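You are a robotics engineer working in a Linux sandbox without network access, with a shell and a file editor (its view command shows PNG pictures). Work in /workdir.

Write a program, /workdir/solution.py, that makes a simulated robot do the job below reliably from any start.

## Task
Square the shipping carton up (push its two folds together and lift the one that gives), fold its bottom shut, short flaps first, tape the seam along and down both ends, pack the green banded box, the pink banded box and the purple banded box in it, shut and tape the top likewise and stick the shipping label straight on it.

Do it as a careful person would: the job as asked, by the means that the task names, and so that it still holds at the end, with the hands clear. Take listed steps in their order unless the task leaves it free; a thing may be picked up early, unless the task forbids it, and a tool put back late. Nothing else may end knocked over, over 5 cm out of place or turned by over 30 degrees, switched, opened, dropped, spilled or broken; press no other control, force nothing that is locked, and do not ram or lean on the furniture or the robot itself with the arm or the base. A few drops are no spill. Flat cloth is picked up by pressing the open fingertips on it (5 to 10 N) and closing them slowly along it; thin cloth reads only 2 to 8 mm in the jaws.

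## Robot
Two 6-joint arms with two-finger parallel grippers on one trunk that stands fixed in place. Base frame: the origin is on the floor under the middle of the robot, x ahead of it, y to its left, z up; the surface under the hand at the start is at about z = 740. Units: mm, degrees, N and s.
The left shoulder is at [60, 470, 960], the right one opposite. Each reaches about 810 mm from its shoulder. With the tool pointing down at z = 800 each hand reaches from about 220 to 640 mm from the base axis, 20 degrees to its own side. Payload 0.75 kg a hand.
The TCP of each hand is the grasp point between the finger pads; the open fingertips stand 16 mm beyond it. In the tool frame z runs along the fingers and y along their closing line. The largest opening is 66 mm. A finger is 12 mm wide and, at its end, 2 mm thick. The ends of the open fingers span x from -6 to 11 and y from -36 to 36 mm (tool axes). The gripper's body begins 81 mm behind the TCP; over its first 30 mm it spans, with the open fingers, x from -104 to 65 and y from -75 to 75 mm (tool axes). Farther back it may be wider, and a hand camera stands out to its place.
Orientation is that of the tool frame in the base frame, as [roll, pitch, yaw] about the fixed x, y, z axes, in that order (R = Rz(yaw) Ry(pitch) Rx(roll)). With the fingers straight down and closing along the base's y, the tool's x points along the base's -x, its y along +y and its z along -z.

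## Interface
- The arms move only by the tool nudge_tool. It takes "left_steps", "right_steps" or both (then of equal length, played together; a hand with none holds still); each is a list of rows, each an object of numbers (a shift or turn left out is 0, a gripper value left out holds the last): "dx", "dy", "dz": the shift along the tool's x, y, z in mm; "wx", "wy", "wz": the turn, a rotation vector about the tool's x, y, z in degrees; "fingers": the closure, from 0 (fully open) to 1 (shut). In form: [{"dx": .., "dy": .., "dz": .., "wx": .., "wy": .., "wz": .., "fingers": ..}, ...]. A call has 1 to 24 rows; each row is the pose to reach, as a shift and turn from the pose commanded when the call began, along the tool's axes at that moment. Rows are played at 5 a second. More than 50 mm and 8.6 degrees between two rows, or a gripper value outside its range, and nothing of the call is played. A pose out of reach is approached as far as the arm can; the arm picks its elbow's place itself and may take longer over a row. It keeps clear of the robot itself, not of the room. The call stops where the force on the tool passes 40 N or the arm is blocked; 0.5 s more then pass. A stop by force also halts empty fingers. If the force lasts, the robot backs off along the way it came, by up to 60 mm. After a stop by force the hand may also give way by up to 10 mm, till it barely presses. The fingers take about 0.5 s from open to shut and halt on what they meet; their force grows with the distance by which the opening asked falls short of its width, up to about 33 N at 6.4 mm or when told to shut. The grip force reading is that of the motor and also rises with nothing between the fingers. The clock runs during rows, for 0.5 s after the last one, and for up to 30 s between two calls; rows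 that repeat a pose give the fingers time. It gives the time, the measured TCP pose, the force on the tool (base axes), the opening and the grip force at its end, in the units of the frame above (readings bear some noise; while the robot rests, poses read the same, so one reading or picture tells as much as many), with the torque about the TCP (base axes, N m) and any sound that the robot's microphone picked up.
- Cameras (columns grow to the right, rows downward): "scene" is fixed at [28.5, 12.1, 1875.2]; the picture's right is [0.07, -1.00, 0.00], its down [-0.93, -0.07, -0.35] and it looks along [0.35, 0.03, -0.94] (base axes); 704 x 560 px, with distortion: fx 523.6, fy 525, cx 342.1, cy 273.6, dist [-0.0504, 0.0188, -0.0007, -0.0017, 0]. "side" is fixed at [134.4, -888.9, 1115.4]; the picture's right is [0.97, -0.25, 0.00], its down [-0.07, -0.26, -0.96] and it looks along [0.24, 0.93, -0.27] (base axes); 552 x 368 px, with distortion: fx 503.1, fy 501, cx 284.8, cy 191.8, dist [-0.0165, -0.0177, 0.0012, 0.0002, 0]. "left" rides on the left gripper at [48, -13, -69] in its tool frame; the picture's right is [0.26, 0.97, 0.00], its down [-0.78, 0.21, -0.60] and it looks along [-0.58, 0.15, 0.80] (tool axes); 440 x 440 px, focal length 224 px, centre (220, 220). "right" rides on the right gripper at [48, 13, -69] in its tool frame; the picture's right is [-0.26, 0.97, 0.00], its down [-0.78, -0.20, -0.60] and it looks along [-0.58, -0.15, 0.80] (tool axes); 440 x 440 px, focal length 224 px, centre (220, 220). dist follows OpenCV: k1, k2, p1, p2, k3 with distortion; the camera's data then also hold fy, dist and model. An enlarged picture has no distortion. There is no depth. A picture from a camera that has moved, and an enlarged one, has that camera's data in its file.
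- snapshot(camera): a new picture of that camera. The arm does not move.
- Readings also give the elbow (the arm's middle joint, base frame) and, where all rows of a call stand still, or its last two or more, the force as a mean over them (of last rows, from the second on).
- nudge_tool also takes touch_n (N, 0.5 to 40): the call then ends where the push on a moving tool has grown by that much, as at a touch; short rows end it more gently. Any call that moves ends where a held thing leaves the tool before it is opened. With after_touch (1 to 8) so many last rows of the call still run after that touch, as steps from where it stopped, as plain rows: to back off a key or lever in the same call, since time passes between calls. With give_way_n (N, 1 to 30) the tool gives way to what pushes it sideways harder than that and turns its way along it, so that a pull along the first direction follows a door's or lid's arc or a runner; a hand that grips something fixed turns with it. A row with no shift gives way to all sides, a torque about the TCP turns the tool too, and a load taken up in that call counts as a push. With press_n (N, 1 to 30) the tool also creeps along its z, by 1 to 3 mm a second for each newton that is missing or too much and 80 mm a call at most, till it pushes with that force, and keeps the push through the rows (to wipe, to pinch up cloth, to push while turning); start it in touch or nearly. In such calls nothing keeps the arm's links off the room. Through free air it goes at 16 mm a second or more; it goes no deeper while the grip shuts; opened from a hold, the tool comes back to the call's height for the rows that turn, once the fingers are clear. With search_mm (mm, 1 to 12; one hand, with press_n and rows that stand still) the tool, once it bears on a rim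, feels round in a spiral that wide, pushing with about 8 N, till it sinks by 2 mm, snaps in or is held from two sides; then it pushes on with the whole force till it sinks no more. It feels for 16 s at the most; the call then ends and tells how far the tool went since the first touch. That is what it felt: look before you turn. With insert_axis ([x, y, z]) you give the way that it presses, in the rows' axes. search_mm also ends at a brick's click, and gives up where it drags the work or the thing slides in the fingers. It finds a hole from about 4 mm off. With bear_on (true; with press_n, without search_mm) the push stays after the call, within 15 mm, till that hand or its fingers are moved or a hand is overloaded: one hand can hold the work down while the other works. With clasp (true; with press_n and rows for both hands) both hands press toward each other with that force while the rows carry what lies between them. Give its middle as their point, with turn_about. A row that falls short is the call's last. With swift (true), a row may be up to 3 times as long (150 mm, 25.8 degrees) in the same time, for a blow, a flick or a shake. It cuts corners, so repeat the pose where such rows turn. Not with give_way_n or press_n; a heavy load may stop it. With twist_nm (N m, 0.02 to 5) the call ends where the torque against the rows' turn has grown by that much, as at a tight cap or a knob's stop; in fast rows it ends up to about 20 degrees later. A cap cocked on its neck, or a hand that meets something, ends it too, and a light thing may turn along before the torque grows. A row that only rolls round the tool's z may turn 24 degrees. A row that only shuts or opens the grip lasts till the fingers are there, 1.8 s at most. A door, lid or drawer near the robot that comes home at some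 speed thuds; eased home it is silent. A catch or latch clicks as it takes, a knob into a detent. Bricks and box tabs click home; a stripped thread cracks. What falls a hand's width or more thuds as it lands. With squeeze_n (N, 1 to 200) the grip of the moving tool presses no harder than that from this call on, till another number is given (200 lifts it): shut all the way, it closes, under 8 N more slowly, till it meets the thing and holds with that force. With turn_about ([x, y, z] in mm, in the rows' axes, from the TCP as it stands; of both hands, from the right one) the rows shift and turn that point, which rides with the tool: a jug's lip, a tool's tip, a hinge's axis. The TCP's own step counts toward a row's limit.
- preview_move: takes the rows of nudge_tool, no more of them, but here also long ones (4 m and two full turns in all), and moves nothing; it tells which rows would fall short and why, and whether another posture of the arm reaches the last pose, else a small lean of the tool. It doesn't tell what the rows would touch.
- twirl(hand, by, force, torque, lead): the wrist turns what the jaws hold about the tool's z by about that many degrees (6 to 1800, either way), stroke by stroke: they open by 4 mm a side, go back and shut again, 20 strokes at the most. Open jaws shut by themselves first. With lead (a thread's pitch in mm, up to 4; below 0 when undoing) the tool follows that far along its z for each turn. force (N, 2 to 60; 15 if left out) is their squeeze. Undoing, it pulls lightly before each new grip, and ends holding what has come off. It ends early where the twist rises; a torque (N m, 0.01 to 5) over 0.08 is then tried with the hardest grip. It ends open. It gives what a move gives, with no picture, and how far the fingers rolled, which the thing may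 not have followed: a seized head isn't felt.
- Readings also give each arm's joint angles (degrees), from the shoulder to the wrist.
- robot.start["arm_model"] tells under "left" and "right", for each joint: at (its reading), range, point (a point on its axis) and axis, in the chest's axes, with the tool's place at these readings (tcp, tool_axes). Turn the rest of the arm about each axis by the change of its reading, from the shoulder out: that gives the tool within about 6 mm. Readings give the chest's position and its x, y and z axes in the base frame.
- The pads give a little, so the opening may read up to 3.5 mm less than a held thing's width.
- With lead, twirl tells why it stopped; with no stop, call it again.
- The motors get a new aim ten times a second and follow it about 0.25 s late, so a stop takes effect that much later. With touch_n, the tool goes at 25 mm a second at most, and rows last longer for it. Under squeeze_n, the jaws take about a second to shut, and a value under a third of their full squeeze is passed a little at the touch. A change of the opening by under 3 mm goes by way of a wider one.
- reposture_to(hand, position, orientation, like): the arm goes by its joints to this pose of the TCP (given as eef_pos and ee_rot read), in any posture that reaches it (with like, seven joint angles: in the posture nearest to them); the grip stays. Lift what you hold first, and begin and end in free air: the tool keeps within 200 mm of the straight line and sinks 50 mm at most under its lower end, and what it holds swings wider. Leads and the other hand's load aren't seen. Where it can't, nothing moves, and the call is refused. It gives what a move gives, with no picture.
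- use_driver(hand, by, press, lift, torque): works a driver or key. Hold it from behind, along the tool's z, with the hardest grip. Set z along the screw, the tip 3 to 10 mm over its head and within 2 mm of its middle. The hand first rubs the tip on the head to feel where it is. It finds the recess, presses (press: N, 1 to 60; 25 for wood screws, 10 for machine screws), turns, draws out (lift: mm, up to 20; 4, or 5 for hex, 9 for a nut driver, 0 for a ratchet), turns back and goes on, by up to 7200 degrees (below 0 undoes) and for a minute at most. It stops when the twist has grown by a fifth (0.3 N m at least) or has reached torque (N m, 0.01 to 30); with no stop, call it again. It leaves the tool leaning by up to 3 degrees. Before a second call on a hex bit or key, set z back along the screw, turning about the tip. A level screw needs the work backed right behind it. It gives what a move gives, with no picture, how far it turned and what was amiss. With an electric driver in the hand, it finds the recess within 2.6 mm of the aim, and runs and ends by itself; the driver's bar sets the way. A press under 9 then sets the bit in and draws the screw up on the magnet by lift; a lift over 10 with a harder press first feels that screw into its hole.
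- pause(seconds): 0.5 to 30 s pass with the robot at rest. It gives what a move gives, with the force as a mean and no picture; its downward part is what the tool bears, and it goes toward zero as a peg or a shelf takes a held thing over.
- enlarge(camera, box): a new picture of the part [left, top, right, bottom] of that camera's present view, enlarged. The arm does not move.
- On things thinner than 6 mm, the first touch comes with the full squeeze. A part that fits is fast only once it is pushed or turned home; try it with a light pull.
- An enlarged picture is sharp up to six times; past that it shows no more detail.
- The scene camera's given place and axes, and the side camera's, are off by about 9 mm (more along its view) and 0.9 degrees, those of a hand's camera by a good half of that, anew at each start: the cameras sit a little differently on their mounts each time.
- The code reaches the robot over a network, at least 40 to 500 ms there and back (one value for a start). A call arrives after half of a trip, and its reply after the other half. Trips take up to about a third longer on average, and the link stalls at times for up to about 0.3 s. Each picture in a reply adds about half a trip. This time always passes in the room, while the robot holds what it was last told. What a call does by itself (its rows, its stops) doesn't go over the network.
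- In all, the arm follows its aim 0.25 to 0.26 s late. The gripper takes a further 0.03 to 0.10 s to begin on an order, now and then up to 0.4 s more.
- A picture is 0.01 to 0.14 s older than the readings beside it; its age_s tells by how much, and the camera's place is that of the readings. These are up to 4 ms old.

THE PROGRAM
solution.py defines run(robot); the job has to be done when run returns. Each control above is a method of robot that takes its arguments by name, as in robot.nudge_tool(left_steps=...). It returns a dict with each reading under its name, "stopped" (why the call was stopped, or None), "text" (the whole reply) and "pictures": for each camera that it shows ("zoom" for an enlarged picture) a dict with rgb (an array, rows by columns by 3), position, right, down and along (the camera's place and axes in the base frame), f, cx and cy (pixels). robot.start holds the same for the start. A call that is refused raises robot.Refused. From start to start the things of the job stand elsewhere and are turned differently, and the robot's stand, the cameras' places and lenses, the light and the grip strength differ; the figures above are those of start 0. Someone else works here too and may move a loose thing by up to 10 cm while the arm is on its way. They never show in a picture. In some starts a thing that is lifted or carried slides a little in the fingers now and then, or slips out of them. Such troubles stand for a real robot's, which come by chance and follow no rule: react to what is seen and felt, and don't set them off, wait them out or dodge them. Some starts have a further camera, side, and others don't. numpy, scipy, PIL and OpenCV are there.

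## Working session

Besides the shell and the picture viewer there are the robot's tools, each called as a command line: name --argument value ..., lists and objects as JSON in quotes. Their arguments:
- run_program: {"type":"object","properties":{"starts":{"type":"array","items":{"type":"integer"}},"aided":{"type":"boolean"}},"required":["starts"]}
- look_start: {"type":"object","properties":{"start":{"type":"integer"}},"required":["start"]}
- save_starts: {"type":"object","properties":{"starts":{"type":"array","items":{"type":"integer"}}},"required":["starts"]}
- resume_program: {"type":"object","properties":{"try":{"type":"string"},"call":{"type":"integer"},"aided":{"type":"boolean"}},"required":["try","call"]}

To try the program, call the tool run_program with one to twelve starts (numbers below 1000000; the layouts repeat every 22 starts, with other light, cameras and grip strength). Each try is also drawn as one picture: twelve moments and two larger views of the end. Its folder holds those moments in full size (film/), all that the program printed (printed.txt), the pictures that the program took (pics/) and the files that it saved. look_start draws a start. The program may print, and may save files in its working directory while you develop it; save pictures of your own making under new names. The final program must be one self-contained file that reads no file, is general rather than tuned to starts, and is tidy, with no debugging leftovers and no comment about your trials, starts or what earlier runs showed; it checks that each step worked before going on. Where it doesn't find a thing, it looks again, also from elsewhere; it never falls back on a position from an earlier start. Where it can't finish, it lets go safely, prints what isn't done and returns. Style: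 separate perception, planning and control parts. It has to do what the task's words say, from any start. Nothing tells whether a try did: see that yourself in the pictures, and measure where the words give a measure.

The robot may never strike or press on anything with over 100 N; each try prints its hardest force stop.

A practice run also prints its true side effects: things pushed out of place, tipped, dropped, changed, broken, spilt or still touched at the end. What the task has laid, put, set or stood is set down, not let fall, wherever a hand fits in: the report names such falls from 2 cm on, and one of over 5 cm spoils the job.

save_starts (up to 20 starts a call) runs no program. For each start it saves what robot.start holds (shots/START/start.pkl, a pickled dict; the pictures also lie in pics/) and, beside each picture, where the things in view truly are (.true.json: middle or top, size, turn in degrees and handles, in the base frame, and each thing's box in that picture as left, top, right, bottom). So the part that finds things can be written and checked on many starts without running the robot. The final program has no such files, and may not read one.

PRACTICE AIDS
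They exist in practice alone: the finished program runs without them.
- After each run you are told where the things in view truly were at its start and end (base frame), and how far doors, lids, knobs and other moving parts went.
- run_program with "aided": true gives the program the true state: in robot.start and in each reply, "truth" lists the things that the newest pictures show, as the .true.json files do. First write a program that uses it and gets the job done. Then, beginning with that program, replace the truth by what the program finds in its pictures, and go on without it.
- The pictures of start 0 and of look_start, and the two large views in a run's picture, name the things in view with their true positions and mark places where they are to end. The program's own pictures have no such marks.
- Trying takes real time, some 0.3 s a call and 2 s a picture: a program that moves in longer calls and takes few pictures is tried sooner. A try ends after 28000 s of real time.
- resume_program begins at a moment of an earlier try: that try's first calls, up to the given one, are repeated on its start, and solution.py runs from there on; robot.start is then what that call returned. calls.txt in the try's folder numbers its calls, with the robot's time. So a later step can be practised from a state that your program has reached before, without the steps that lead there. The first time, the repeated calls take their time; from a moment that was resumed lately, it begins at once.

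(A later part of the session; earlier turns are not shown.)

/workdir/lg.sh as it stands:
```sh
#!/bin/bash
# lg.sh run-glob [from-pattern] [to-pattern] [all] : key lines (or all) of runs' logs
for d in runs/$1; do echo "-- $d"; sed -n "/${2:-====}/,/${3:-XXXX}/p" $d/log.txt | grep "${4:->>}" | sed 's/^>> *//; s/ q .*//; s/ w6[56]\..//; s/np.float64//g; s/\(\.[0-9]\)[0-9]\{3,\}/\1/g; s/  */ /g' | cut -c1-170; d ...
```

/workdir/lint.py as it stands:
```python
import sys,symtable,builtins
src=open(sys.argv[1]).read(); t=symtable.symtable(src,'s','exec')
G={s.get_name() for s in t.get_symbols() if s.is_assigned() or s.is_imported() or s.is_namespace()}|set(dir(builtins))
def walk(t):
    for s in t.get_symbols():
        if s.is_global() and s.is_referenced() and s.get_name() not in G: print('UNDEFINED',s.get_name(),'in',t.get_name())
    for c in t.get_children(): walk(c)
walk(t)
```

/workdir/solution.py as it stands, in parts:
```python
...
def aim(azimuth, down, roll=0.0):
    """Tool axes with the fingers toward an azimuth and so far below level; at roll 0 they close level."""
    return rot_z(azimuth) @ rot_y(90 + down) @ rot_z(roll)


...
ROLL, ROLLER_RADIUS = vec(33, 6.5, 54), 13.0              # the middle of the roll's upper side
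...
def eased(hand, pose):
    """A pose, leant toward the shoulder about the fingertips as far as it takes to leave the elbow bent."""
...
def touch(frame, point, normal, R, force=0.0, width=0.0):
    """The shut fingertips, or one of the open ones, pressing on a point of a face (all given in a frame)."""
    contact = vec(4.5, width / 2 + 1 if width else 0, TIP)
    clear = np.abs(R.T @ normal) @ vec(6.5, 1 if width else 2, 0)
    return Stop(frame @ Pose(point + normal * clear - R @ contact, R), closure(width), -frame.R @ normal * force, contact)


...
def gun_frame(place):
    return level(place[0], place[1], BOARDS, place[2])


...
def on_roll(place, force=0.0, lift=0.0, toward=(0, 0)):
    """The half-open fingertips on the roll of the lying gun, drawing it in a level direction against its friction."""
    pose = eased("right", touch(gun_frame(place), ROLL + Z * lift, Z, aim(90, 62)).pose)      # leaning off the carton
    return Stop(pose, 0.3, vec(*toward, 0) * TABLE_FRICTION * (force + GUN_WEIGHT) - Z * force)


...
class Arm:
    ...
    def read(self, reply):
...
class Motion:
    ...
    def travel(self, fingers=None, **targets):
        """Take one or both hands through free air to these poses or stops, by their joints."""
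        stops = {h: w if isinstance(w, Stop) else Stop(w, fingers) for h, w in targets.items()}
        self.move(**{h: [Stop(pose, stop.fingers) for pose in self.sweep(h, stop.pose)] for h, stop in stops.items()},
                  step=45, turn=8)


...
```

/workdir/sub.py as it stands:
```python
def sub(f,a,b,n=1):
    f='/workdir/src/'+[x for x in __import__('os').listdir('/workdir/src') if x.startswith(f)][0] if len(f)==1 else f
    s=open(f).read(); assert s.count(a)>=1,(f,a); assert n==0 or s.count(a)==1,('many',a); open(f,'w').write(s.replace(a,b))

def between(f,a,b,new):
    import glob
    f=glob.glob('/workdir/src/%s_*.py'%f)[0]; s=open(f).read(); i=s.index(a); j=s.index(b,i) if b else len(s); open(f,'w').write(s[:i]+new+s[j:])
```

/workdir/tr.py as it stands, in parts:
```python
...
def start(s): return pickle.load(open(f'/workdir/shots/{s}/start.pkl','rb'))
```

run_program --starts '[223,132,142,138,152,133]' --aided true

```text
start 223: the program ran to its end; ended at 524 s after 238 calls; force stops 0; side effects: none; picture: runs/086_start223/film.png
truly, at the start (base frame, mm): shipping carton middle [418.0, 101.0, 742.0], turned -97.0 degrees; green banded box middle [569.0, 420.0, 800.0], turned 103.0 degrees; shipping carton inside top [360.0, 108.0, 826.0], turned -97.0 degrees; pink banded box middle [472.0, 394.0, 800.0], turned 105.0 degrees; purple banded box middle [376.0, 368.0, 800.0], turned 107.0 degrees; shipping label middle [397.0, -402.0, 821.0], turned -97.0 degrees; shipping carton back wall middle [398.0, -63.0, 751.0], turned to 178.0 degrees (shut 90.0, open 0.0); shipping carton back bottom flap middle [292.0, -49.0, 751.0], turned to 0.0 degrees (shut 90.0, open 0.0); shipping carton right wall middle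 [393.0, -100.0, 745.0], turned to 2.0 degrees (shut 90.0, open 0.0); shipping carton right bottom flap middle [291.0, -87.0, 745.0], turned to -0.0 degrees (shut 90.0, open 0.0); shipping carton back top flap middle [503.0, -76.0, 751.0], turned to 0.0 degrees (shut 90.0, open 0.0); goods board middle [472.0, 394.0, 743.0], turned 105.0 degrees; shipping carton front bottom flap middle [313.0, 114.0, 742.0], turned to 0.0 degrees (shut 90.0, open 0.0); red tape gun middle [413.0, -260.0, 775.0], turned -2.0 degrees; shipping carton left wall middle [423.0, 138.0, 749.0], turned to 2.0 degrees (shut 90.0, open 0.0); shipping carton left bottom flap middle [321.0, 151.0, 749.0], turned to 0.0 degrees (shut 90.0, open 0.0)
truly, at the end (base frame, mm): shipping carton middle [309.0, -95.0, 888.0], turned -36.0 degrees; green banded box middle [569.0, 420.0, 800.0], turned 103.0 degrees; shipping carton inside top [358.0, -27.0, 947.0], turned -36.0 degrees; pink banded box middle [472.0, 394.0, 800.0], turned 105.0 degrees; purple banded box middle [376.0, 368.0, 800.0], turned 107.0 degrees; shipping label middle [397.0, -402.0, 821.0], turned -97.0 degrees; shipping carton front bottom flap middle [333.0, -61.0, 952.0], turned to 90.2 degrees (shut 90.0, open 0.0); shipping carton right bottom flap middle [420.0, -73.0, 948.0], turned to 91.1 degrees (shut 90.0, open 0.0); shipping carton right wall middle [455.0, -96.0, 888.0], turned to 91.8 degrees (shut 90.0, open 0.0); shipping carton left bottom flap middle [291.0, 22.0, 946.0], turned to 93.7 degrees (shut 90.0, open 0.0); label feeder middle [423.0, -405.0, 783.0], turned -97.0 degrees; shipping carton back bottom flap middle [378.0, 11.0, 952.0], turned to 90.4 degrees (shut 90.0, open 0.0); red tape gun middle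 [425.0, -258.0, 775.0], turned -2.0 degrees; shipping carton left wall middle [257.0, 46.0, 888.0], turned to 91.8 degrees (shut 90.0, open 0.0); shipping carton back wall middle [403.0, 45.0, 888.0], turned to 88.2 degrees (shut 90.0, open 0.0); tape gun board middle [420.0, -334.0, 743.0], turned -97.0 degrees
truly, parts that move: shipping carton back wall turns from 90 (shut) to 0 (open) degrees: 178 at the start, 45 to 178 on the way, 88.2 at the end; shipping carton back bottom flap turns from 90 (shut) to 0 (open) degrees: 0 at the start, -0.7 to 90.4 on the way, 90.4 at the end; shipping carton right wall turns from 90 (shut) to 0 (open) degrees: 2 at the start, 2 to 135 on the way, 91.8 at the end; shipping carton right bottom flap turns from 90 (shut) to 0 (open) degrees: -0 at the start, -0 to 149.4 on the way, 91.1 at the end; shipping carton back top flap turns from 90 (shut) to 0 (open) degrees: 0 at the start, 0 to 2.2 on the way, 0.9 at the end; shipping carton front bottom flap turns from 90 (shut) to 0 (open) degrees: 0 at the start, -0.6 to 90.4 on the way, 90.2 at the end; shipping carton left wall turns from 90 (shut) to 0 (open) degrees: 2 at the start, 2 to 135 on the way, 91.8 at the end; shipping carton left bottom flap turns from 90 (shut) to 0 (open) degrees: 0 at the start, 0 to 153.7 on the way, 93.7 at the end

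start 132: the program ran to its end; ended at 639 s after 283 calls; force stops 0; side effects: none; picture: runs/086_start132/film.png
truly, at the start (base frame, mm): shipping carton middle [338.0, 125.0, 742.0], turned -53.0 degrees; green banded box middle [474.0, 476.0, 800.0], turned -113.0 degrees; shipping carton inside top [291.0, 90.0, 826.0], turned -53.0 degrees; pink banded box middle [567.0, 440.0, 800.0], turned -111.0 degrees; purple banded box middle [660.0, 404.0, 800.0], turned -109.0 degrees; shipping label middle [406.0, -404.0, 821.0], turned -88.0 degrees; shipping carton back bottom flap middle [352.0, -71.0, 751.0], turned to 0.0 degrees (shut 90.0, open 0.0); shipping carton back wall middle [437.0, -7.0, 751.0], turned to 178.0 degrees (shut 90.0, open 0.0); shipping carton right bottom flap middle [377.0, -99.0, 745.0], turned to -0.0 degrees (shut 90.0, open 0.0); shipping carton front bottom flap middle [253.0, 61.0, 742.0], turned to 0.0 degrees (shut 90.0, open 0.0); shipping carton left bottom flap middle [234.0, 93.0, 749.0], turned to 0.0 degrees (shut 90.0, open 0.0); shipping carton left wall middle [316.0, 155.0, 749.0], turned to 2.0 degrees (shut 90.0, open 0.0); shipping carton back top flap middle [522.0, 57.0, 751.0], turned to 0.0 degrees (shut 90.0, open 0.0); red tape gun middle [399.0, -262.0, 775.0], turned 7.0 degrees; shipping carton front top flap middle [424.0, 189.0, 742.0], turned to 0.0 degrees (shut 90.0, open 0.0); shipping carton left top flap middle [398.0, 216.0, 749.0], turned to 0.0 degrees (shut 90.0, open 0.0)
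truly, at the end (base frame, mm): shipping carton middle [306.0, -96.0, 888.0], turned -32.0 degrees; green banded box middle [474.0, 476.0, 800.0], turned -113.0 degrees; shipping carton inside top [350.0, -24.0, 947.0], turned -32.0 degrees; pink banded box middle [567.0, 440.0, 800.0], turned -111.0 degrees; purple banded box middle [660.0, 404.0, 800.0], turned -109.0 degrees; shipping label middle [406.0, -404.0, 821.0], turned -88.0 degrees; shipping carton front bottom flap middle [328.0, -60.0, 952.0], turned to 90.2 degrees (shut 90.0, open 0.0); shipping carton right bottom flap middle [422.0, -67.0, 946.0], turned to 93.2 degrees (shut 90.0, open 0.0); label feeder middle [432.0, -403.0, 783.0], turned -88.0 degrees; shipping carton right wall middle [456.0, -90.0, 888.0], turned to 87.7 degrees (shut 90.0, open 0.0); shipping carton left bottom flap middle [285.0, 15.0, 947.0], turned to 92.9 degrees (shut 90.0, open 0.0); shipping carton back bottom flap middle [378.0, 8.0, 952.0], turned to 90.3 degrees (shut 90.0, open 0.0); red tape gun middle [446.0, -285.0, 775.0], turned 7.0 degrees; shipping carton left wall middle [250.0, 39.0, 888.0], turned to 87.7 degrees (shut 90.0, open 0.0); shipping carton back wall middle [401.0, 44.0, 888.0], turned to 92.3 degrees (shut 90.0, open 0.0); tape gun board middle [418.0, -333.0, 743.0], turned -88.0 degrees
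truly, parts that move: shipping carton back bottom flap turns from 90 (shut) to 0 (open) degrees: 0 at the start, 0 to 90.4 on the way, 90.3 at the end; shipping carton back wall turns from 90 (shut) to 0 (open) degrees: 178 at the start, 45 to 178 on the way, 92.3 at the end; shipping carton right bottom flap turns from 90 (shut) to 0 (open) degrees: -0 at the start, -0 to 153.1 on the way, 93.2 at the end; shipping carton front bottom flap turns from 90 (shut) to 0 (open) degrees: 0 at the start, 0 to 90.4 on the way, 90.2 at the end; shipping carton left bottom flap turns from 90 (shut) to 0 (open) degrees: 0 at the start, 0 to 152.7 on the way, 92.9 at the end; shipping carton left wall turns from 90 (shut) to 0 (open) degrees: 2 at the start, 2 to 135 on the way, 87.7 at the end; shipping carton back top flap turns from 90 (shut) to 0 (open) degrees: 0 at the start, 0 to 3.2 on the way, 1.7 at the end; shipping carton front top flap turns from 90 (shut) to 0 (open) degrees: 0 at the start, -0.2 to 3.3 on the way, 0.3 at the end

start 142: the program ran to its end; ended at 622 s after 284 calls; force stops 0; side effects: none; picture: runs/086_start142/film.png
truly, at the start (base frame, mm): green banded box middle [584.0, 498.0, 800.0], turned 110.0 degrees; shipping carton inside top [388.0, 186.0, 826.0], turned -114.0 degrees; pink banded box middle [491.0, 460.0, 800.0], turned 112.0 degrees; purple banded box middle [399.0, 422.0, 800.0], turned 114.0 degrees; shipping label middle [412.0, -404.0, 821.0], turned -77.0 degrees; shipping carton back bottom flap middle [276.0, 56.0, 751.0], turned to 0.0 degrees (shut 90.0, open 0.0); shipping carton right bottom flap middle [264.0, 20.0, 745.0], turned to -0.0 degrees (shut 90.0, open 0.0); shipping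 carton back wall middle [373.0, 12.0, 751.0], turned to 178.0 degrees (shut 90.0, open 0.0); shipping carton right wall middle [357.0, -23.0, 745.0], turned to 2.0 degrees (shut 90.0, open 0.0); shipping carton back top flap middle [470.0, -33.0, 751.0], turned to 0.0 degrees (shut 90.0, open 0.0); shipping carton front bottom flap middle [344.0, 206.0, 742.0], turned to 0.0 degrees (shut 90.0, open 0.0); shipping carton left bottom flap middle [363.0, 238.0, 749.0], turned to 0.0 degrees (shut 90.0, open 0.0); shipping carton left wall middle [457.0, 196.0, 749.0], turned to 2.0 degrees (shut 90.0, open 0.0); red tape gun middle [378.0, -266.0, 775.0], turned 18.0 degrees; shipping carton front top flap middle [538.0, 118.0, 742.0], turned to 0.0 degrees (shut 90.0, open 0.0); shipping carton left top flap middle [550.0, 153.0, 749.0], turned to 0.0 degrees (shut 90.0, open 0.0)
truly, at the end (base frame, mm): shipping carton middle [312.0, -92.0, 888.0], turned -29.0 degrees; green banded box middle [584.0, 498.0, 800.0], turned 110.0 degrees; shipping carton inside top [352.0, -18.0, 947.0], turned -29.0 degrees; pink banded box middle [491.0, 460.0, 800.0], turned 112.0 degrees; purple banded box middle [399.0, 422.0, 800.0], turned 114.0 degrees; shipping label middle [412.0, -404.0, 821.0], turned -77.0 degrees; shipping carton front bottom flap middle [332.0, -55.0, 952.0], turned to 90.3 degrees (shut 90.0, open 0.0); shipping carton right bottom flap middle [426.0, -56.0, 948.0], turned to 91.6 degrees (shut 90.0, open 0.0); red tape gun middle [363.0, -254.0, 775.0], turned 15.0 degrees; shipping carton left bottom flap middle [284.0, 17.0, 946.0], turned to 93.9 degrees (shut 90.0, open 0.0); shipping carton back bottom flap middle [378.0, 16.0, 952.0], turned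 to 90.3 degrees (shut 90.0, open 0.0); label feeder middle [437.0, -398.0, 783.0], turned -77.0 degrees; shipping carton back wall middle [398.0, 53.0, 888.0], turned to 92.3 degrees (shut 90.0, open 0.0); shipping carton left wall middle [248.0, 39.0, 888.0], turned to 87.7 degrees (shut 90.0, open 0.0); shipping carton right wall middle [462.0, -78.0, 888.0], turned to 87.7 degrees (shut 90.0, open 0.0); tape gun board middle [411.0, -332.0, 743.0], turned -77.0 degrees
truly, parts that move: shipping carton back bottom flap turns from 90 (shut) to 0 (open) degrees: 0 at the start, 0 to 90.5 on the way, 90.3 at the end; shipping carton right bottom flap turns from 90 (shut) to 0 (open) degrees: -0 at the start, -0.3 to 150.7 on the way, 91.6 at the end; shipping carton back wall turns from 90 (shut) to 0 (open) degrees: 178 at the start, 45 to 178 on the way, 92.3 at the end; shipping carton right wall turns from 90 (shut) to 0 (open) degrees: 2 at the start, 2 to 135 on the way, 87.7 at the end; shipping carton back top flap turns from 90 (shut) to 0 (open) degrees: 0 at the start, 0 to 2.3 on the way, 1.1 at the end; shipping carton front bottom flap turns from 90 (shut) to 0 (open) degrees: 0 at the start, 0 to 90.5 on the way, 90.3 at the end; shipping carton left bottom flap turns from 90 (shut) to 0 (open) degrees: 0 at the start, 0 to 154.4 on the way, 93.9 at the end; shipping carton left wall turns from 90 (shut) to 0 (open) degrees: 2 at the start, 2 to 135 on the way, 87.7 at the end

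start 138: the program ran to its end; ended at 557 s after 253 calls; force stops 0; side effects: none; picture: runs/086_start138/film.png
truly, at the start (base frame, mm): shipping carton middle [469.0, 134.0, 742.0], turned -87.0 degrees; green banded box middle [362.0, 407.0, 800.0], turned -56.0 degrees; shipping carton inside top [411.0, 131.0, 826.0], turned -87.0 degrees; pink banded box middle [443.0, 465.0, 800.0], turned -54.0 degrees; purple banded box middle [525.0, 523.0, 800.0], turned -52.0 degrees; shipping label middle [448.0, -399.0, 821.0], turned -90.0 degrees; shipping carton back bottom flap middle [372.0, -36.0, 751.0], turned to 0.0 degrees (shut 90.0, open 0.0); shipping carton right bottom flap middle [377.0, -73.0, 745.0], turned to -0.0 degrees (shut 90.0, open 0.0); shipping carton back wall middle [478.0, -30.0, 751.0], turned to 178.0 degrees (shut 90.0, open 0.0); shipping carton right wall middle [480.0, -68.0, 745.0], turned to 2.0 degrees (shut 90.0, open 0.0); shipping carton front bottom flap middle [363.0, 129.0, 742.0], turned to 0.0 degrees (shut 90.0, open 0.0); shipping carton left bottom flap middle [365.0, 167.0, 749.0], turned to 0.0 degrees (shut 90.0, open 0.0); shipping carton left wall middle [468.0, 172.0, 749.0], turned to 2.0 degrees (shut 90.0, open 0.0); shipping carton back top flap middle [584.0, -25.0, 751.0], turned to 0.0 degrees (shut 90.0, open 0.0); red tape gun middle [445.0, -257.0, 775.0], turned 5.0 degrees; goods board middle [443.0, 465.0, 743.0], turned -54.0 degrees
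truly, at the end (base frame, mm): shipping carton middle [321.0, -84.0, 888.0], turned -26.0 degrees; green banded box middle [362.0, 407.0, 800.0], turned -56.0 degrees; shipping carton inside top [359.0, -9.0, 947.0], turned -26.0 degrees; pink banded box middle [443.0, 465.0, 800.0], turned -54.0 degrees; purple banded box middle [525.0, 523.0, 800.0], turned -52.0 degrees; shipping label middle [448.0, -399.0, 821.0], turned -90.0 degrees; shipping carton front bottom flap middle [340.0, -46.0, 952.0], turned to 90.2 degrees (shut 90.0, open 0.0); shipping carton left bottom flap middle [289.0, 24.0, 948.0], turned to 91.6 degrees (shut 90.0, open 0.0); shipping carton right bottom flap middle [434.0, -44.0, 947.0], turned to 92.8 degrees (shut 90.0, open 0.0); shipping carton back bottom flap middle [383.0, 27.0, 952.0], turned to 90.3 degrees (shut 90.0, open 0.0); shipping carton back wall middle [402.0, 64.0, 888.0], turned to 92.3 degrees (shut 90.0, open 0.0); shipping carton left wall middle [252.0, 44.0, 888.0], turned to 87.7 degrees (shut 90.0, open 0.0); label feeder middle [474.0, -399.0, 783.0], turned -90.0 degrees; shipping carton right wall middle [471.0, -64.0, 888.0], turned to 87.7 degrees (shut 90.0, open 0.0); tape gun board middle [462.0, -329.0, 743.0], turned -90.0 degrees; red tape gun middle [464.0, -202.0, 775.0], turned 0.0 degrees
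truly, parts that move: shipping carton back bottom flap turns from 90 (shut) to 0 (open) degrees: 0 at the start, 0 to 90.4 on the way, 90.3 at the end; shipping carton right bottom flap turns from 90 (shut) to 0 (open) degrees: -0 at the start, -0 to 152.3 on the way, 92.8 at the end; shipping carton back wall turns from 90 (shut) to 0 (open) degrees: 178 at the start, 45 to 178 on the way, 92.3 at the end; shipping carton right wall turns from 90 (shut) to 0 (open) degrees: 2 at the start, 2 to 135 on the way, 87.7 at the end; shipping carton front bottom flap turns from 90 (shut) to 0 (open) degrees: 0 at the start, 0 to 90.4 on the way, 90.2 at the end; shipping carton left bottom flap turns from 90 (shut) to 0 (open) degrees: 0 at the start, 0 to 150.5 on the way, 91.6 at the end; shipping carton left wall turns from 90 (shut) to 0 (open) degrees: 2 at the start, 2 to 135 on the way, 87.7 at the end; shipping carton back top flap turns from 90 (shut) to 0 (open) degrees: 0 at the start, -0.1 to 2.7 on the way, 1.1 at the end

start 152: the program ran to its end; ended at 686 s after 275 calls; force stops 0; side effects: none; picture: runs/086_start152/film.png
truly, at the start (base frame, mm): shipping carton middle [412.0, 102.0, 742.0], turned -80.0 degrees; green banded box middle [566.0, 355.0, 800.0], turned 83.0 degrees; shipping carton inside top [354.0, 92.0, 826.0], turned -80.0 degrees; pink banded box middle [466.0, 363.0, 800.0], turned 85.0 degrees; purple banded box middle [366.0, 372.0, 800.0], turned 87.0 degrees; shipping label middle [433.0, -405.0, 821.0], turned -76.0 degrees; shipping carton back bottom flap middle [336.0, -79.0, 752.0], turned to 0.0 degrees (shut 90.0, open 0.0); shipping carton right bottom flap middle [347.0, -115.0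, 745.0], turned to -0.0 degrees (shut 90.0, open 0.0); shipping carton back wall middle [441.0, -60.0, 752.0], turned to 178.0 degrees (shut 90.0, open 0.0); shipping carton front bottom flap middle [307.0, 83.0, 742.0], turned to 0.0 degrees (shut 90.0, open 0.0); shipping carton left bottom flap middle [304.0, 121.0, 749.0], turned to 0.0 degrees (shut 90.0, open 0.0); goods board middle [466.0, 363.0, 743.0], turned 85.0 degrees; red tape gun middle [397.0, -268.0, 775.0], turned 19.0 degrees; shipping carton left wall middle [405.0, 139.0, 749.0], turned to 2.0 degrees (shut 90.0, open 0.0); shipping carton back top flap middle [546.0, -41.0, 752.0], turned to 0.0 degrees (shut 90.0, open 0.0); shipping carton right top flap middle [549.0, -79.0, 745.0], turned to 0.1 degrees (shut 90.0, open 0.0)
truly, at the end (base frame, mm): shipping carton middle [310.0, -95.0, 888.0], turned -33.0 degrees; green banded box middle [566.0, 355.0, 800.0], turned 83.0 degrees; shipping carton inside top [357.0, -25.0, 947.0], turned -33.0 degrees; pink banded box middle [466.0, 363.0, 800.0], turned 85.0 degrees; purple banded box middle [366.0, 372.0, 800.0], turned 87.0 degrees; shipping label middle [433.0, -405.0, 821.0], turned -76.0 degrees; shipping carton front bottom flap middle [333.0, -60.0, 952.0], turned to 90.4 degrees (shut 90.0, open 0.0); shipping carton right bottom flap middle [423.0, -69.0, 945.0], turned to 95.0 degrees (shut 90.0, open 0.0); shipping carton left bottom flap middle [290.0, 19.0, 945.0], turned to 95.0 degrees (shut 90.0, open 0.0); shipping carton right wall middle [458.0, -92.0, 888.0], turned to 89.9 degrees (shut 90.0, open 0.0); shipping carton back bottom flap middle [380.0, 10.0, 952.0], turned to 90.6 degrees (shut 90.0, open 0.0);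 shipping carton left wall middle [255.0, 42.0, 888.0], turned to 89.9 degrees (shut 90.0, open 0.0); label feeder middle [459.0, -399.0, 783.0], turned -76.0 degrees; shipping carton back wall middle [403.0, 45.0, 888.0], turned to 90.1 degrees (shut 90.0, open 0.0); red tape gun middle [449.0, -283.0, 775.0], turned 17.0 degrees; tape gun board middle [431.0, -333.0, 743.0], turned -76.0 degrees
truly, parts that move: shipping carton back bottom flap turns from 90 (shut) to 0 (open) degrees: 0 at the start, 0 to 90.6 on the way, 90.6 at the end; shipping carton right bottom flap turns from 90 (shut) to 0 (open) degrees: -0 at the start, -0 to 149.1 on the way, 95 at the end; shipping carton back wall turns from 90 (shut) to 0 (open) degrees: 178 at the start, 45 to 178 on the way, 90.1 at the end; shipping carton front bottom flap turns from 90 (shut) to 0 (open) degrees: 0 at the start, 0 to 90.6 on the way, 90.4 at the end; shipping carton left bottom flap turns from 90 (shut) to 0 (open) degrees: 0 at the start, 0 to 152.2 on the way, 95 at the end; shipping carton left wall turns from 90 (shut) to 0 (open) degrees: 2 at the start, 2 to 135 on the way, 89.9 at the end; shipping carton back top flap turns from 90 (shut) to 0 (open) degrees: 0 at the start, -0.9 to 2 on the way, 0.6 at the end; shipping carton right top flap turns from 90 (shut) to 0 (open) degrees: 0.1 at the start, 0 to 0.2 on the way, -0 at the end

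start 133: the program ran to its end; ended at 645 s after 270 calls; force stops 0; side effects: none; picture: runs/086_start133/film.png
truly, at the start (base frame, mm): shipping carton middle [478.0, 113.0, 742.0], turned -90.0 degrees; green banded box middle [400.0, 465.0, 800.0], turned -107.0 degrees; shipping carton inside top [419.0, 113.0, 826.0], turned -90.0 degrees; pink banded box middle [496.0, 440.0, 800.0], turned -105.0 degrees; purple banded box middle [593.0, 414.0, 800.0], turned -103.0 degrees; shipping label middle [513.0, -417.0, 821.0], turned -90.0 degrees; shipping carton back bottom flap middle [371.0, -52.0, 751.0], turned to 0.0 degrees (shut 90.0, open 0.0); shipping carton right bottom flap middle [375.0, -90.0, 745.0], turned to -0.0 degrees (shut 90.0, open 0.0); shipping carton back wall middle [478.0, -52.0, 751.0], turned to 178.0 degrees (shut 90.0, open 0.0); shipping carton front bottom flap middle [371.0, 113.0, 742.0], turned to 0.0 degrees (shut 90.0, open 0.0); shipping carton right wall middle [478.0, -90.0, 745.0], turned to 2.0 degrees (shut 90.0, open 0.0); shipping carton left bottom flap middle [375.0, 150.0, 749.0], turned to 0.0 degrees (shut 90.0, open 0.0); shipping carton left wall middle [478.0, 150.0, 749.0], turned to 2.0 degrees (shut 90.0, open 0.0); shipping carton back top flap middle [585.0, -52.0, 751.0], turned to 0.0 degrees (shut 90.0, open 0.0); shipping carton front top flap middle [585.0, 113.0, 742.0], turned to 0.0 degrees (shut 90.0, open 0.0); shipping carton left top flap middle [581.0, 150.0, 749.0], turned to 0.0 degrees (shut 90.0, open 0.0)
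truly, at the end (base frame, mm): shipping carton middle [304.0, -100.0, 888.0], turned -30.0 degrees; green banded box middle [400.0, 465.0, 800.0], turned -107.0 degrees; shipping carton inside top [346.0, -27.0, 947.0], turned -30.0 degrees; pink banded box middle [496.0, 440.0, 800.0], turned -105.0 degrees; purple banded box middle [593.0, 414.0, 800.0], turned -103.0 degrees; shipping label middle [513.0, -417.0, 821.0], turned -90.0 degrees; shipping carton front bottom flap middle [325.0, -63.0, 953.0], turned to 90.1 degrees (shut 90.0, open 0.0); shipping carton right bottom flap middle [419.0, -67.0, 947.0], turned to 92.6 degrees (shut 90.0, open 0.0); shipping carton right wall middle [455.0, -89.0, 888.0], turned to 87.7 degrees (shut 90.0, open 0.0); shipping carton left bottom flap middle [279.0, 10.0, 948.0], turned to 91.5 degrees (shut 90.0, open 0.0); shipping carton back bottom flap middle [373.0, 7.0, 952.0], turned to 90.3 degrees (shut 90.0, open 0.0); shipping carton back wall middle [394.0, 43.0, 888.0], turned to 92.3 degrees (shut 90.0, open 0.0); shipping carton left wall middle [244.0, 33.0, 888.0], turned to 87.7 degrees (shut 90.0, open 0.0); shipping carton front top flap middle [305.0, -99.0, 781.0], turned to 0.7 degrees (shut 90.0, open 0.0); red tape gun middle [513.0, -302.0, 775.0], turned 8.0 degrees; label feeder middle [539.0, -417.0, 783.0], turned -90.0 degrees
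truly, parts that move: shipping carton back bottom flap turns from 90 (shut) to 0 (open) degrees: 0 at the start, -1.5 to 90.4 on the way, 90.3 at the end; shipping carton right bottom flap turns from 90 (shut) to 0 (open) degrees: -0 at the start, -0 to 151.9 on the way, 92.6 at the end; shipping carton back wall turns from 90 (shut) to 0 (open) degrees: 178 at the start, 45 to 178 on the way, 92.3 at the end; shipping carton front bottom flap turns from 90 (shut) to 0 (open) degrees: 0 at the start, -1.5 to 90.3 on the way, 90.1 at the end; shipping carton right wall turns from 90 (shut) to 0 (open) degrees: 2 at the start, 2 to 135 on the way, 87.7 at the end; shipping carton left bottom flap turns from 90 (shut) to 0 (open) degrees: 0 at the start, 0 to 150.4 on the way, 91.5 at the end; shipping carton left wall turns from 90 (shut) to 0 (open) degrees: 2 at the start, 2 to 135 on the way, 87.7 at the end; shipping carton back top flap turns from 90 (shut) to 0 (open) degrees: 0 at the start, 0 to 2.2 on the way, 1.1 at the end
```

```bash
cd /workdir; ./lg.sh '086*' '==== g5' XXXX 'NOTE\|gun room\|SETBACK\|TROUBLE\|>>   !!\|gun width\|gun aside\|homed' | sed 's/^ *//' | grep -v "^homed.* 0\.[6-9][0-9]*$\|^homed.* 1\.00$"; ./lg.sh '086_start223' '==== seal' XXXX 'homed'
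```

```text
-- runs/086_start132
NOTE displace [ 409.4 -260. 6.2] (45, -36)
NOTE slid [ 455.3 -294.9 6.2] [ 458.3 -293.6 6.1] [0. 0. 0.8]
NOTE displaced
gun room [ 459.3 -293.2 6.4] -17
NOTE slid [ 427.3 -261.2 6.4] [ 427.7 -258.7 6.4] [0. 0. 0.7]
gun width 22.0 25.4
gun aside [ 0.3 -0.3 -6.5] 5.6 0.70 0.81
gun aside [-2. 0.9 -4.9] -0.8 0.80 0.78
NOTE slid [ 449.8 -282.9 6.4] [ 455.2 -283.4 6.6] [0. 0. 1.]
-- runs/086_start133
NOTE displace [ 520.3 -274.5 4.4] (0, -32)
NOTE slid [ 520. -306.5 4.4] [ 520.9 -304.9 4.7] [ 0. 0. -0.7]
NOTE displaced
gun room [ 520.4 -304.6 4.9] -7
NOTE slid [ 512.4 -280.6 4.9] [ 512.9 -276.2 7.6] [ 0. 0. -0.5]
gun width 21.9 27.5
gun aside [-3.4 -1.5 0.4] 0.3 0.77 0.81
gun aside [-3.5 1.1 3.3] -0.5 0.77 0.85
NOTE slid [ 518.2 -296. 5.7] [ 520.5 -301.2 7.1] [ 0. 0. -0.6]
-- runs/086_start138
NOTE displace [ 454.2 -257.1 5. ] (15, 45)
NOTE slid [ 469.1 -212.1 5. ] [ 470.3 -207.1 -0.8] [0. 0. 0.7]
NOTE displaced
gun room [ 470.5 -207.1 -0.8] 1
gun width 21.9 31.1
gun aside [-2.7 0.4 4.6] -0.4 0.77 0.72
gun aside [-2.5 0.8 -1.8] 0.1 0.82 0.80
-- runs/086_start142
NOTE displace [ 388. -257.2 18.5] (-25, 10)
NOTE slid [ 361.4 -253.3 18.5] [ 360.1 -251.1 20.1] [0. 0. 0.9]
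NOTE displaced
gun room [ 360.9 -251.3 20.3] -7
NOTE slid [ 400.9 -251.3 20.3] [ 404.5 -248.7 19.7] [0. 0. 0.6]
gun width 22.0 27.4
gun aside [-1.6 0.6 6.3] -1.5 0.83 0.80
gun aside [-1.2 -0.5 0.9] 0.1 0.82 0.64
NOTE slid [ 374. -250.5 20.1] [ 373.3 -244.6 15.2] [0. 0. 0.8]
-- runs/086_start152
NOTE displace [ 399.5 -266.1 18.9] (45, -34)
NOTE slid [ 451.2 -288.6 18.9] [ 455.1 -287.8 18. ] [ 0. 0. -0.8]
NOTE displaced
gun room [ 456.3 -287.8 18.5] -16
NOTE slid [ 424.3 -263.8 18.5] [ 422.6 -259.4 19. ] [ 0. 0. -1.4]
gun width 21.8 23.7
gun aside [-3.1 0. 1.2] -0.1 0.78 0.84
gun aside [-5.8 -1.2 3.9] -0.0 0.76 0.91
NOTE slid [ 446.2 -279.3 18.7] [ 451.5 -281.7 16.7] [ 0. 0. -1.]
-- runs/086_start223
gun room [ 414.8 -257. -1.8] 19
gun width 22.1 32.9
gun aside [-0.2 -2.3 -3.8] 0.7 0.80 0.86
gun aside [ 3.2 -2.4 5.5] -0.4 0.84 0.85
-- runs/086_start223
homed [ 416.9 -258.1 -1.6] [ 413.6 -256.9 -1.8] 0.78 0.82
homed [ 413.6 -256.9 -1.8] [ 414.8 -257. -1.8] 0.94 0.98
homed [ 414.8 -257. -1.8] [ 426.3 -254.9 -2.3] 1.00 0.88
```

```bash
cd /workdir && cat > tmp/e93.py <<'P'
from sub import sub
sub('b','''    """What stands tall beside the gun: the feeder, the label's free end, and the cores of the carton and the plate."""''',
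'''    """What stands tall beside the gun: the feeder, the label's free end, the carton and the robot's plate.

    The last two are taken smaller than they are, as the hand passes close by them anyway.
    """''')
sub('d','''    pose = eased("right", touch(gun_frame(place), ROLL + Z * lift, Z, aim(90, 62)).pose)      # leaning off the carton
''','''    pose = eased("right", touch(gun_frame(place), ROLL + Z * lift, Z, aim(90, 62)).pose)    # leans away from the carton
''')
P
PYTHONPATH=. python3 tmp/e93.py; ./final.sh; diff old/final_085.py solution.py; cp solution.py old/final_087.py; rm -rf old/src_087; cp -r src old/src_087
```

```text
2253 lines; longest 125 over 125: 0
[]
193c193
< ROLLER_RADIUS = 13.0
---
> ROLL, ROLLER_RADIUS = vec(33, 6.5, 54), 13.0              # the middle of the roll's upper side
257c257
<               drum((33, 6.5), 54, (6, 54))]
---
>               drum(ROLL, 54, (6, ROLL[2]))]
291c291
<             + [Obstacle(gun @ level(33, 6.5, 0, turn), (-54, 54), (-22, 22), 804) for turn in (0, 45, 90, 135)]
---
>             + [Obstacle(gun @ level(*ROLL, turn), (-54, 54), (-22, 22), 804) for turn in (0, 45, 90, 135)]
295a296,307
> def beside_gun(label, carton):
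>     """What stands tall beside the gun: the feeder, the label's free end, the carton and the robot's plate.
> 
>     The last two are taken smaller than they are, as the hand passes close by them anyway.
>     """
>     feeder = level(label[0], label[1], 0, label[2])
>     return [Obstacle(feeder, (-25, 84), (-60, 60), FEEDER_TOP), Obstacle(feeder, (-57, 0), (-38, 38), FEEDER_TOP),
>             Obstacle(level(carton[0], carton[1], 0, carton[2]), (-105, 105), (-67, 67), 1000),
>             Obstacle(Pose(), (-500, 184), (-700, 700), 827)]
> 
> 
> 
979c991
<     """TCP poses that stand the lying gun up on its nose, and one in the air from which it reaches the carton."""
---
>     """TCP poses that stand the lying gun up on its nose, and those that lift it past the feeder."""
989c1001,1027
<     return pivot, held(70, -60, vec(460, nose[1] + 10, BOARDS + 64))
---
>     return pivot, [held(64, -28, vec(467, nose[1] + 6, BOARDS + 50)), held(70, -60, vec(460, nose[1] + 10, BOARDS + 80))]
> 
> 
> def gun_room(place, round_it):
>     """How far the hand and the gun stay from the things round it, as the gun at an (x, y, azimuth) is taken and stood up."""
>     gun = gun_frame(place)
>     body = GUN_GRIP.inverse() @ np.vstack(GUN_SOLIDS + [drum(ROLLER, ROLLER_RADIUS, (4, 54))])
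>     held = np.vstack([skin(hand_solids(20)), body])
>     points = np.vstack([gun @ GUN_GRIP @ skin(hand_solids(46))] + [pose @ held for pose in raising_gun(gun, GUN_GRIP)[0]])
>     return min(thing.distance(points) for thing in round_it)
> 
> 
> def roomy_place(place, round_it):
>     """The nearest place for the gun that leaves the hand ample room."""
>     places = place + block(range(-72, 73, 8), range(-72, 73, 8), (0,))
>     return max(places, key=lambda near: min(gun_room(near, round_it), 14) - 0.1 * apart(near, place))
> 
> 
> def on_roll(place, force=0.0, lift=0.0, toward=(0, 0)):
>     """The half-open fingertips on the roll of the lying gun, drawing it in a level direction against its friction."""
>     pose = eased("right", touch(gun_frame(place), ROLL + Z * lift, Z, aim(90, 62)).pose)    # leans away from the carton
>     return Stop(pose, 0.3, vec(*toward, 0) * TABLE_FRICTION * (force + GUN_WEIGHT) - Z * force)
> 
> 
> def unturned(grip):
>     """The grip as if the gun had not turned between the pads, with the roller where it is in the hand."""
>     return Pose(ROLLER - GUN_GRIP.R @ (grip.inverse() @ ROLLER), GUN_GRIP.R)
1421a1460
>         self.gun_found = None                               # where it lay, if it had to be drawn from there to be taken
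1838a1878,1879
>         if self.gun_found is not None:
>             self.gun_home = self.slide_gun(self.gun_found + 0.3 * (self.gun_home - self.gun_found))
1841c1882
<         self.gun_home, self.taped = None, False
---
>         self.gun_home, self.gun_found, self.taped = None, None, False
1856,1857c1897,1915
<     def take_gun(self):
<         motion, arm = self.motion, self.right
---
>     def slide_gun(self, target):
>         """Draw the lying gun to an (x, y, azimuth) with the fingertips on its roll; gives where it has got to."""
>         motion, place = self.motion, self.things["gun"]
>         for _ in range(3):
>             motion.travel(right=on_roll(place, lift=90))
>             motion.move(right=on_roll(place, lift=12), step=15)
>             motion.settle(["right"], 2)
>             shift = motion.bear(right=on_roll(place, 7))["right"]
>             self.things["gun"] = target
>             motion.move(right=on_roll(target, 7, toward=unit(target[:2] - place[:2])).shifted(shift), step=5, free=False)
>             motion.move(right=[on_roll(target).shifted(shift), on_roll(target, lift=12)], step=4, free=False)
>             motion.move(right=on_roll(target, lift=90), step=15)
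>             place = self.find_gun(80)
>             if np.linalg.norm(place[:2] - target[:2]) < 8:
>                 break
>         return place
> 
>     def uncrowd_gun(self):
>         """Find the gun and draw it aside if the hand has no room at it; gives its frame."""
1859c1917,1923
<         gun = gun_frame(self.find_gun(80))
---
>         place, round_it = self.find_gun(80), beside_gun(self.things["label"], self.place)
>         if gun_room(place, round_it) < 0:
>             if self.gun_home is None and self.gun_found is None:
>                 self.gun_found = place
>             place = self.slide_gun(roomy_place(place, round_it))
>             if gun_room(place, round_it) < 0:
>                 raise Trouble("there is no room for the hand at the tape gun")
1861c1925,1929
<             self.gun_home = self.things["gun"]
---
>             self.gun_home = place
>         return gun_frame(place)
> 
>     def take_gun(self):
>         motion, arm, gun = self.motion, self.right, self.uncrowd_gun()
1885c1953
<         motion.move(right=[air, pivot[-1].shifted(Z * 8)], step=15, turn=5)
---
>         motion.move(right=air[::-1] + [pivot[-1].shifted(Z * 8)], step=15, turn=5)
1993,1994c2061,2062
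<         pose = face.pose
<         off = swung(Stop(self.right.goal.shifted(face.normal * 24 + Z * 8), at=self.gun_grip.inverse() @ ROLLER))
---
>         pose, grip = face.pose, unturned(self.gun_grip)     # else the wrist may wind up on the way back
>         off = swung(Stop(self.right.goal.shifted(face.normal * 24 + Z * 8), at=grip.inverse() @ ROLLER))
1996,1997c2064,2065
<         self.roll(off, swung(rolling(pose, self.gun_grip, x, 120, np.interp(x, (-160, 160), (-20, 30))), 530), step=10)
<         motion.move(right=rolling(pose, self.gun_grip, min(x, -60), 120, -3))
---
>         self.roll(off, swung(rolling(pose, grip, x, 120, np.interp(x, (-160, 160), (-20, 30))), 530), step=10)
>         motion.move(right=rolling(pose, grip, min(x, -60), 120, -3))
2000c2068
<         motion.move(right=rolling(pose, self.gun_grip, -195, 120, -10, 40), step=15, turn=5)
---
>         motion.move(right=rolling(pose, grip, -195, 120, -10, 40), step=15, turn=5)
```

```bash
cd /workdir && cat > tmp/e94.py <<'P'
from sub import sub
sub('f','''        for _ in range(3):
            motion.travel(right=on_roll(place, lift=90))''','''        for _ in range(3):
            if np.linalg.norm(place[:2] - target[:2]) < 7:
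                break
            motion.travel(right=on_roll(place, lift=90))''')
sub('f','''            if np.linalg.norm(place[:2] - target[:2]) < 8:
                break
''','')
s=open('src/b_things.py').read().rstrip('\n')+'\n'; open('src/b_things.py','w').write(s)
P
PYTHONPATH=. python3 tmp/e94.py; ./final.sh; python3 - <<'P'
import re
s=open('/workdir/solution.py').read()
print('triple blanks',[s[:m.start()].count('\n') for m in re.finditer(r'\n\n\n\n',s)], 'single blank before banner',[s[:m.start()].count('\n') for m in re.finditer(r'[^\n]\n\n# -----',s)])
P
GUN="45 -41" N=4 python3 dry.py 3 0 | grep "^seal\|TROUBLE" | cut -c1-150; sed -n '/def slide_gun/,/def take_gun/p' solution.py; head -14 solution.py
```

```text
2252 lines; longest 125 over 125: 0
[]
triple blanks [172] single blank before banner [10, 1141]
seal gun-feeder n1 12@3 | take_gun: motion.move(right=air, step=15, turn=5)
seal r carton n2 1@0 1@3 | tape: motion.move(right=lid.roller(-104, 12), step=4, turn=4)
    def slide_gun(self, target):
        """Draw the lying gun to an (x, y, azimuth) with the fingertips on its roll; gives where it has got to."""
        motion, place = self.motion, self.things["gun"]
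        for _ in range(3):
            if np.linalg.norm(place[:2] - target[:2]) < 7:
                break
            motion.travel(right=on_roll(place, lift=90))
            motion.move(right=on_roll(place, lift=12), step=15)
            motion.settle(["right"], 2)
            shift = motion.bear(right=on_roll(place, 7))["right"]
            self.things["gun"] = target
            motion.move(right=on_roll(target, 7, toward=unit(target[:2] - place[:2])).shifted(shift), step=5, free=False)
            motion.move(right=[on_roll(target).shifted(shift), on_roll(target, lift=12)], step=4, free=False)
            motion.move(right=on_roll(target, lift=90), step=15)
            place = self.find_gun(80)
        return place

    def uncrowd_gun(self):
        """Find the gun and draw it aside if the hand has no room at it; gives its frame."""
        self.find_gun(170)
        place, round_it = self.find_gun(80), beside_gun(self.things["label"], self.place)
        if gun_room(place, round_it) < 0:
            if self.gun_home is None and self.gun_found is None:
                self.gun_found = place
            place = self.slide_gun(roomy_place(place, round_it))
            if gun_room(place, round_it) < 0:
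                raise Trouble("there is no room for the hand at the tape gun")
        if self.gun_home is None:
            self.gun_home = place
        return gun_frame(place)

    def take_gun(self):
"""Squares a shipping carton up, shuts and tapes its bottom, packs three boxes, shuts and tapes the top and labels it.

The parts, in order: geometry, the shapes of the things, perception, planning, control of the arms, and the job's steps.
"""
import re
from functools import lru_cache, partial

import cv2
import numpy as np
from scipy.optimize import least_squares
from scipy.spatial.transform import Rotation

# ---------------------------------------------------------------------------
# Geometry and kinematics (mm, degrees, base frame)
```

```bash
cd /workdir && python3 - <<'P'
s=open('src/a_geometry.py').read().rstrip('\n')+'\n'; open('src/a_geometry.py','w').write(s)
s=open('src/e_motion.py').read(); open('src/e_motion.py','w').write('\n\n'+s.lstrip('\n'))
P
./final.sh; python3 - <<'P'
import re
s=open('/workdir/solution.py').read()
print('triple blanks',[s[:m.start()].count('\n') for m in re.finditer(r'\n\n\n\n',s)], 'single blank before banner',[s[:m.start()].count('\n') for m in re.finditer(r'[^\n]\n\n# -----',s)])
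P
python3 -c "import solution"; cp solution.py old/final_087.py; rm -rf old/src_087; cp -r src old/src_087
```

```text
2252 lines; longest 125 over 125: 0
[]
triple blanks [] single blank before banner [10]
```

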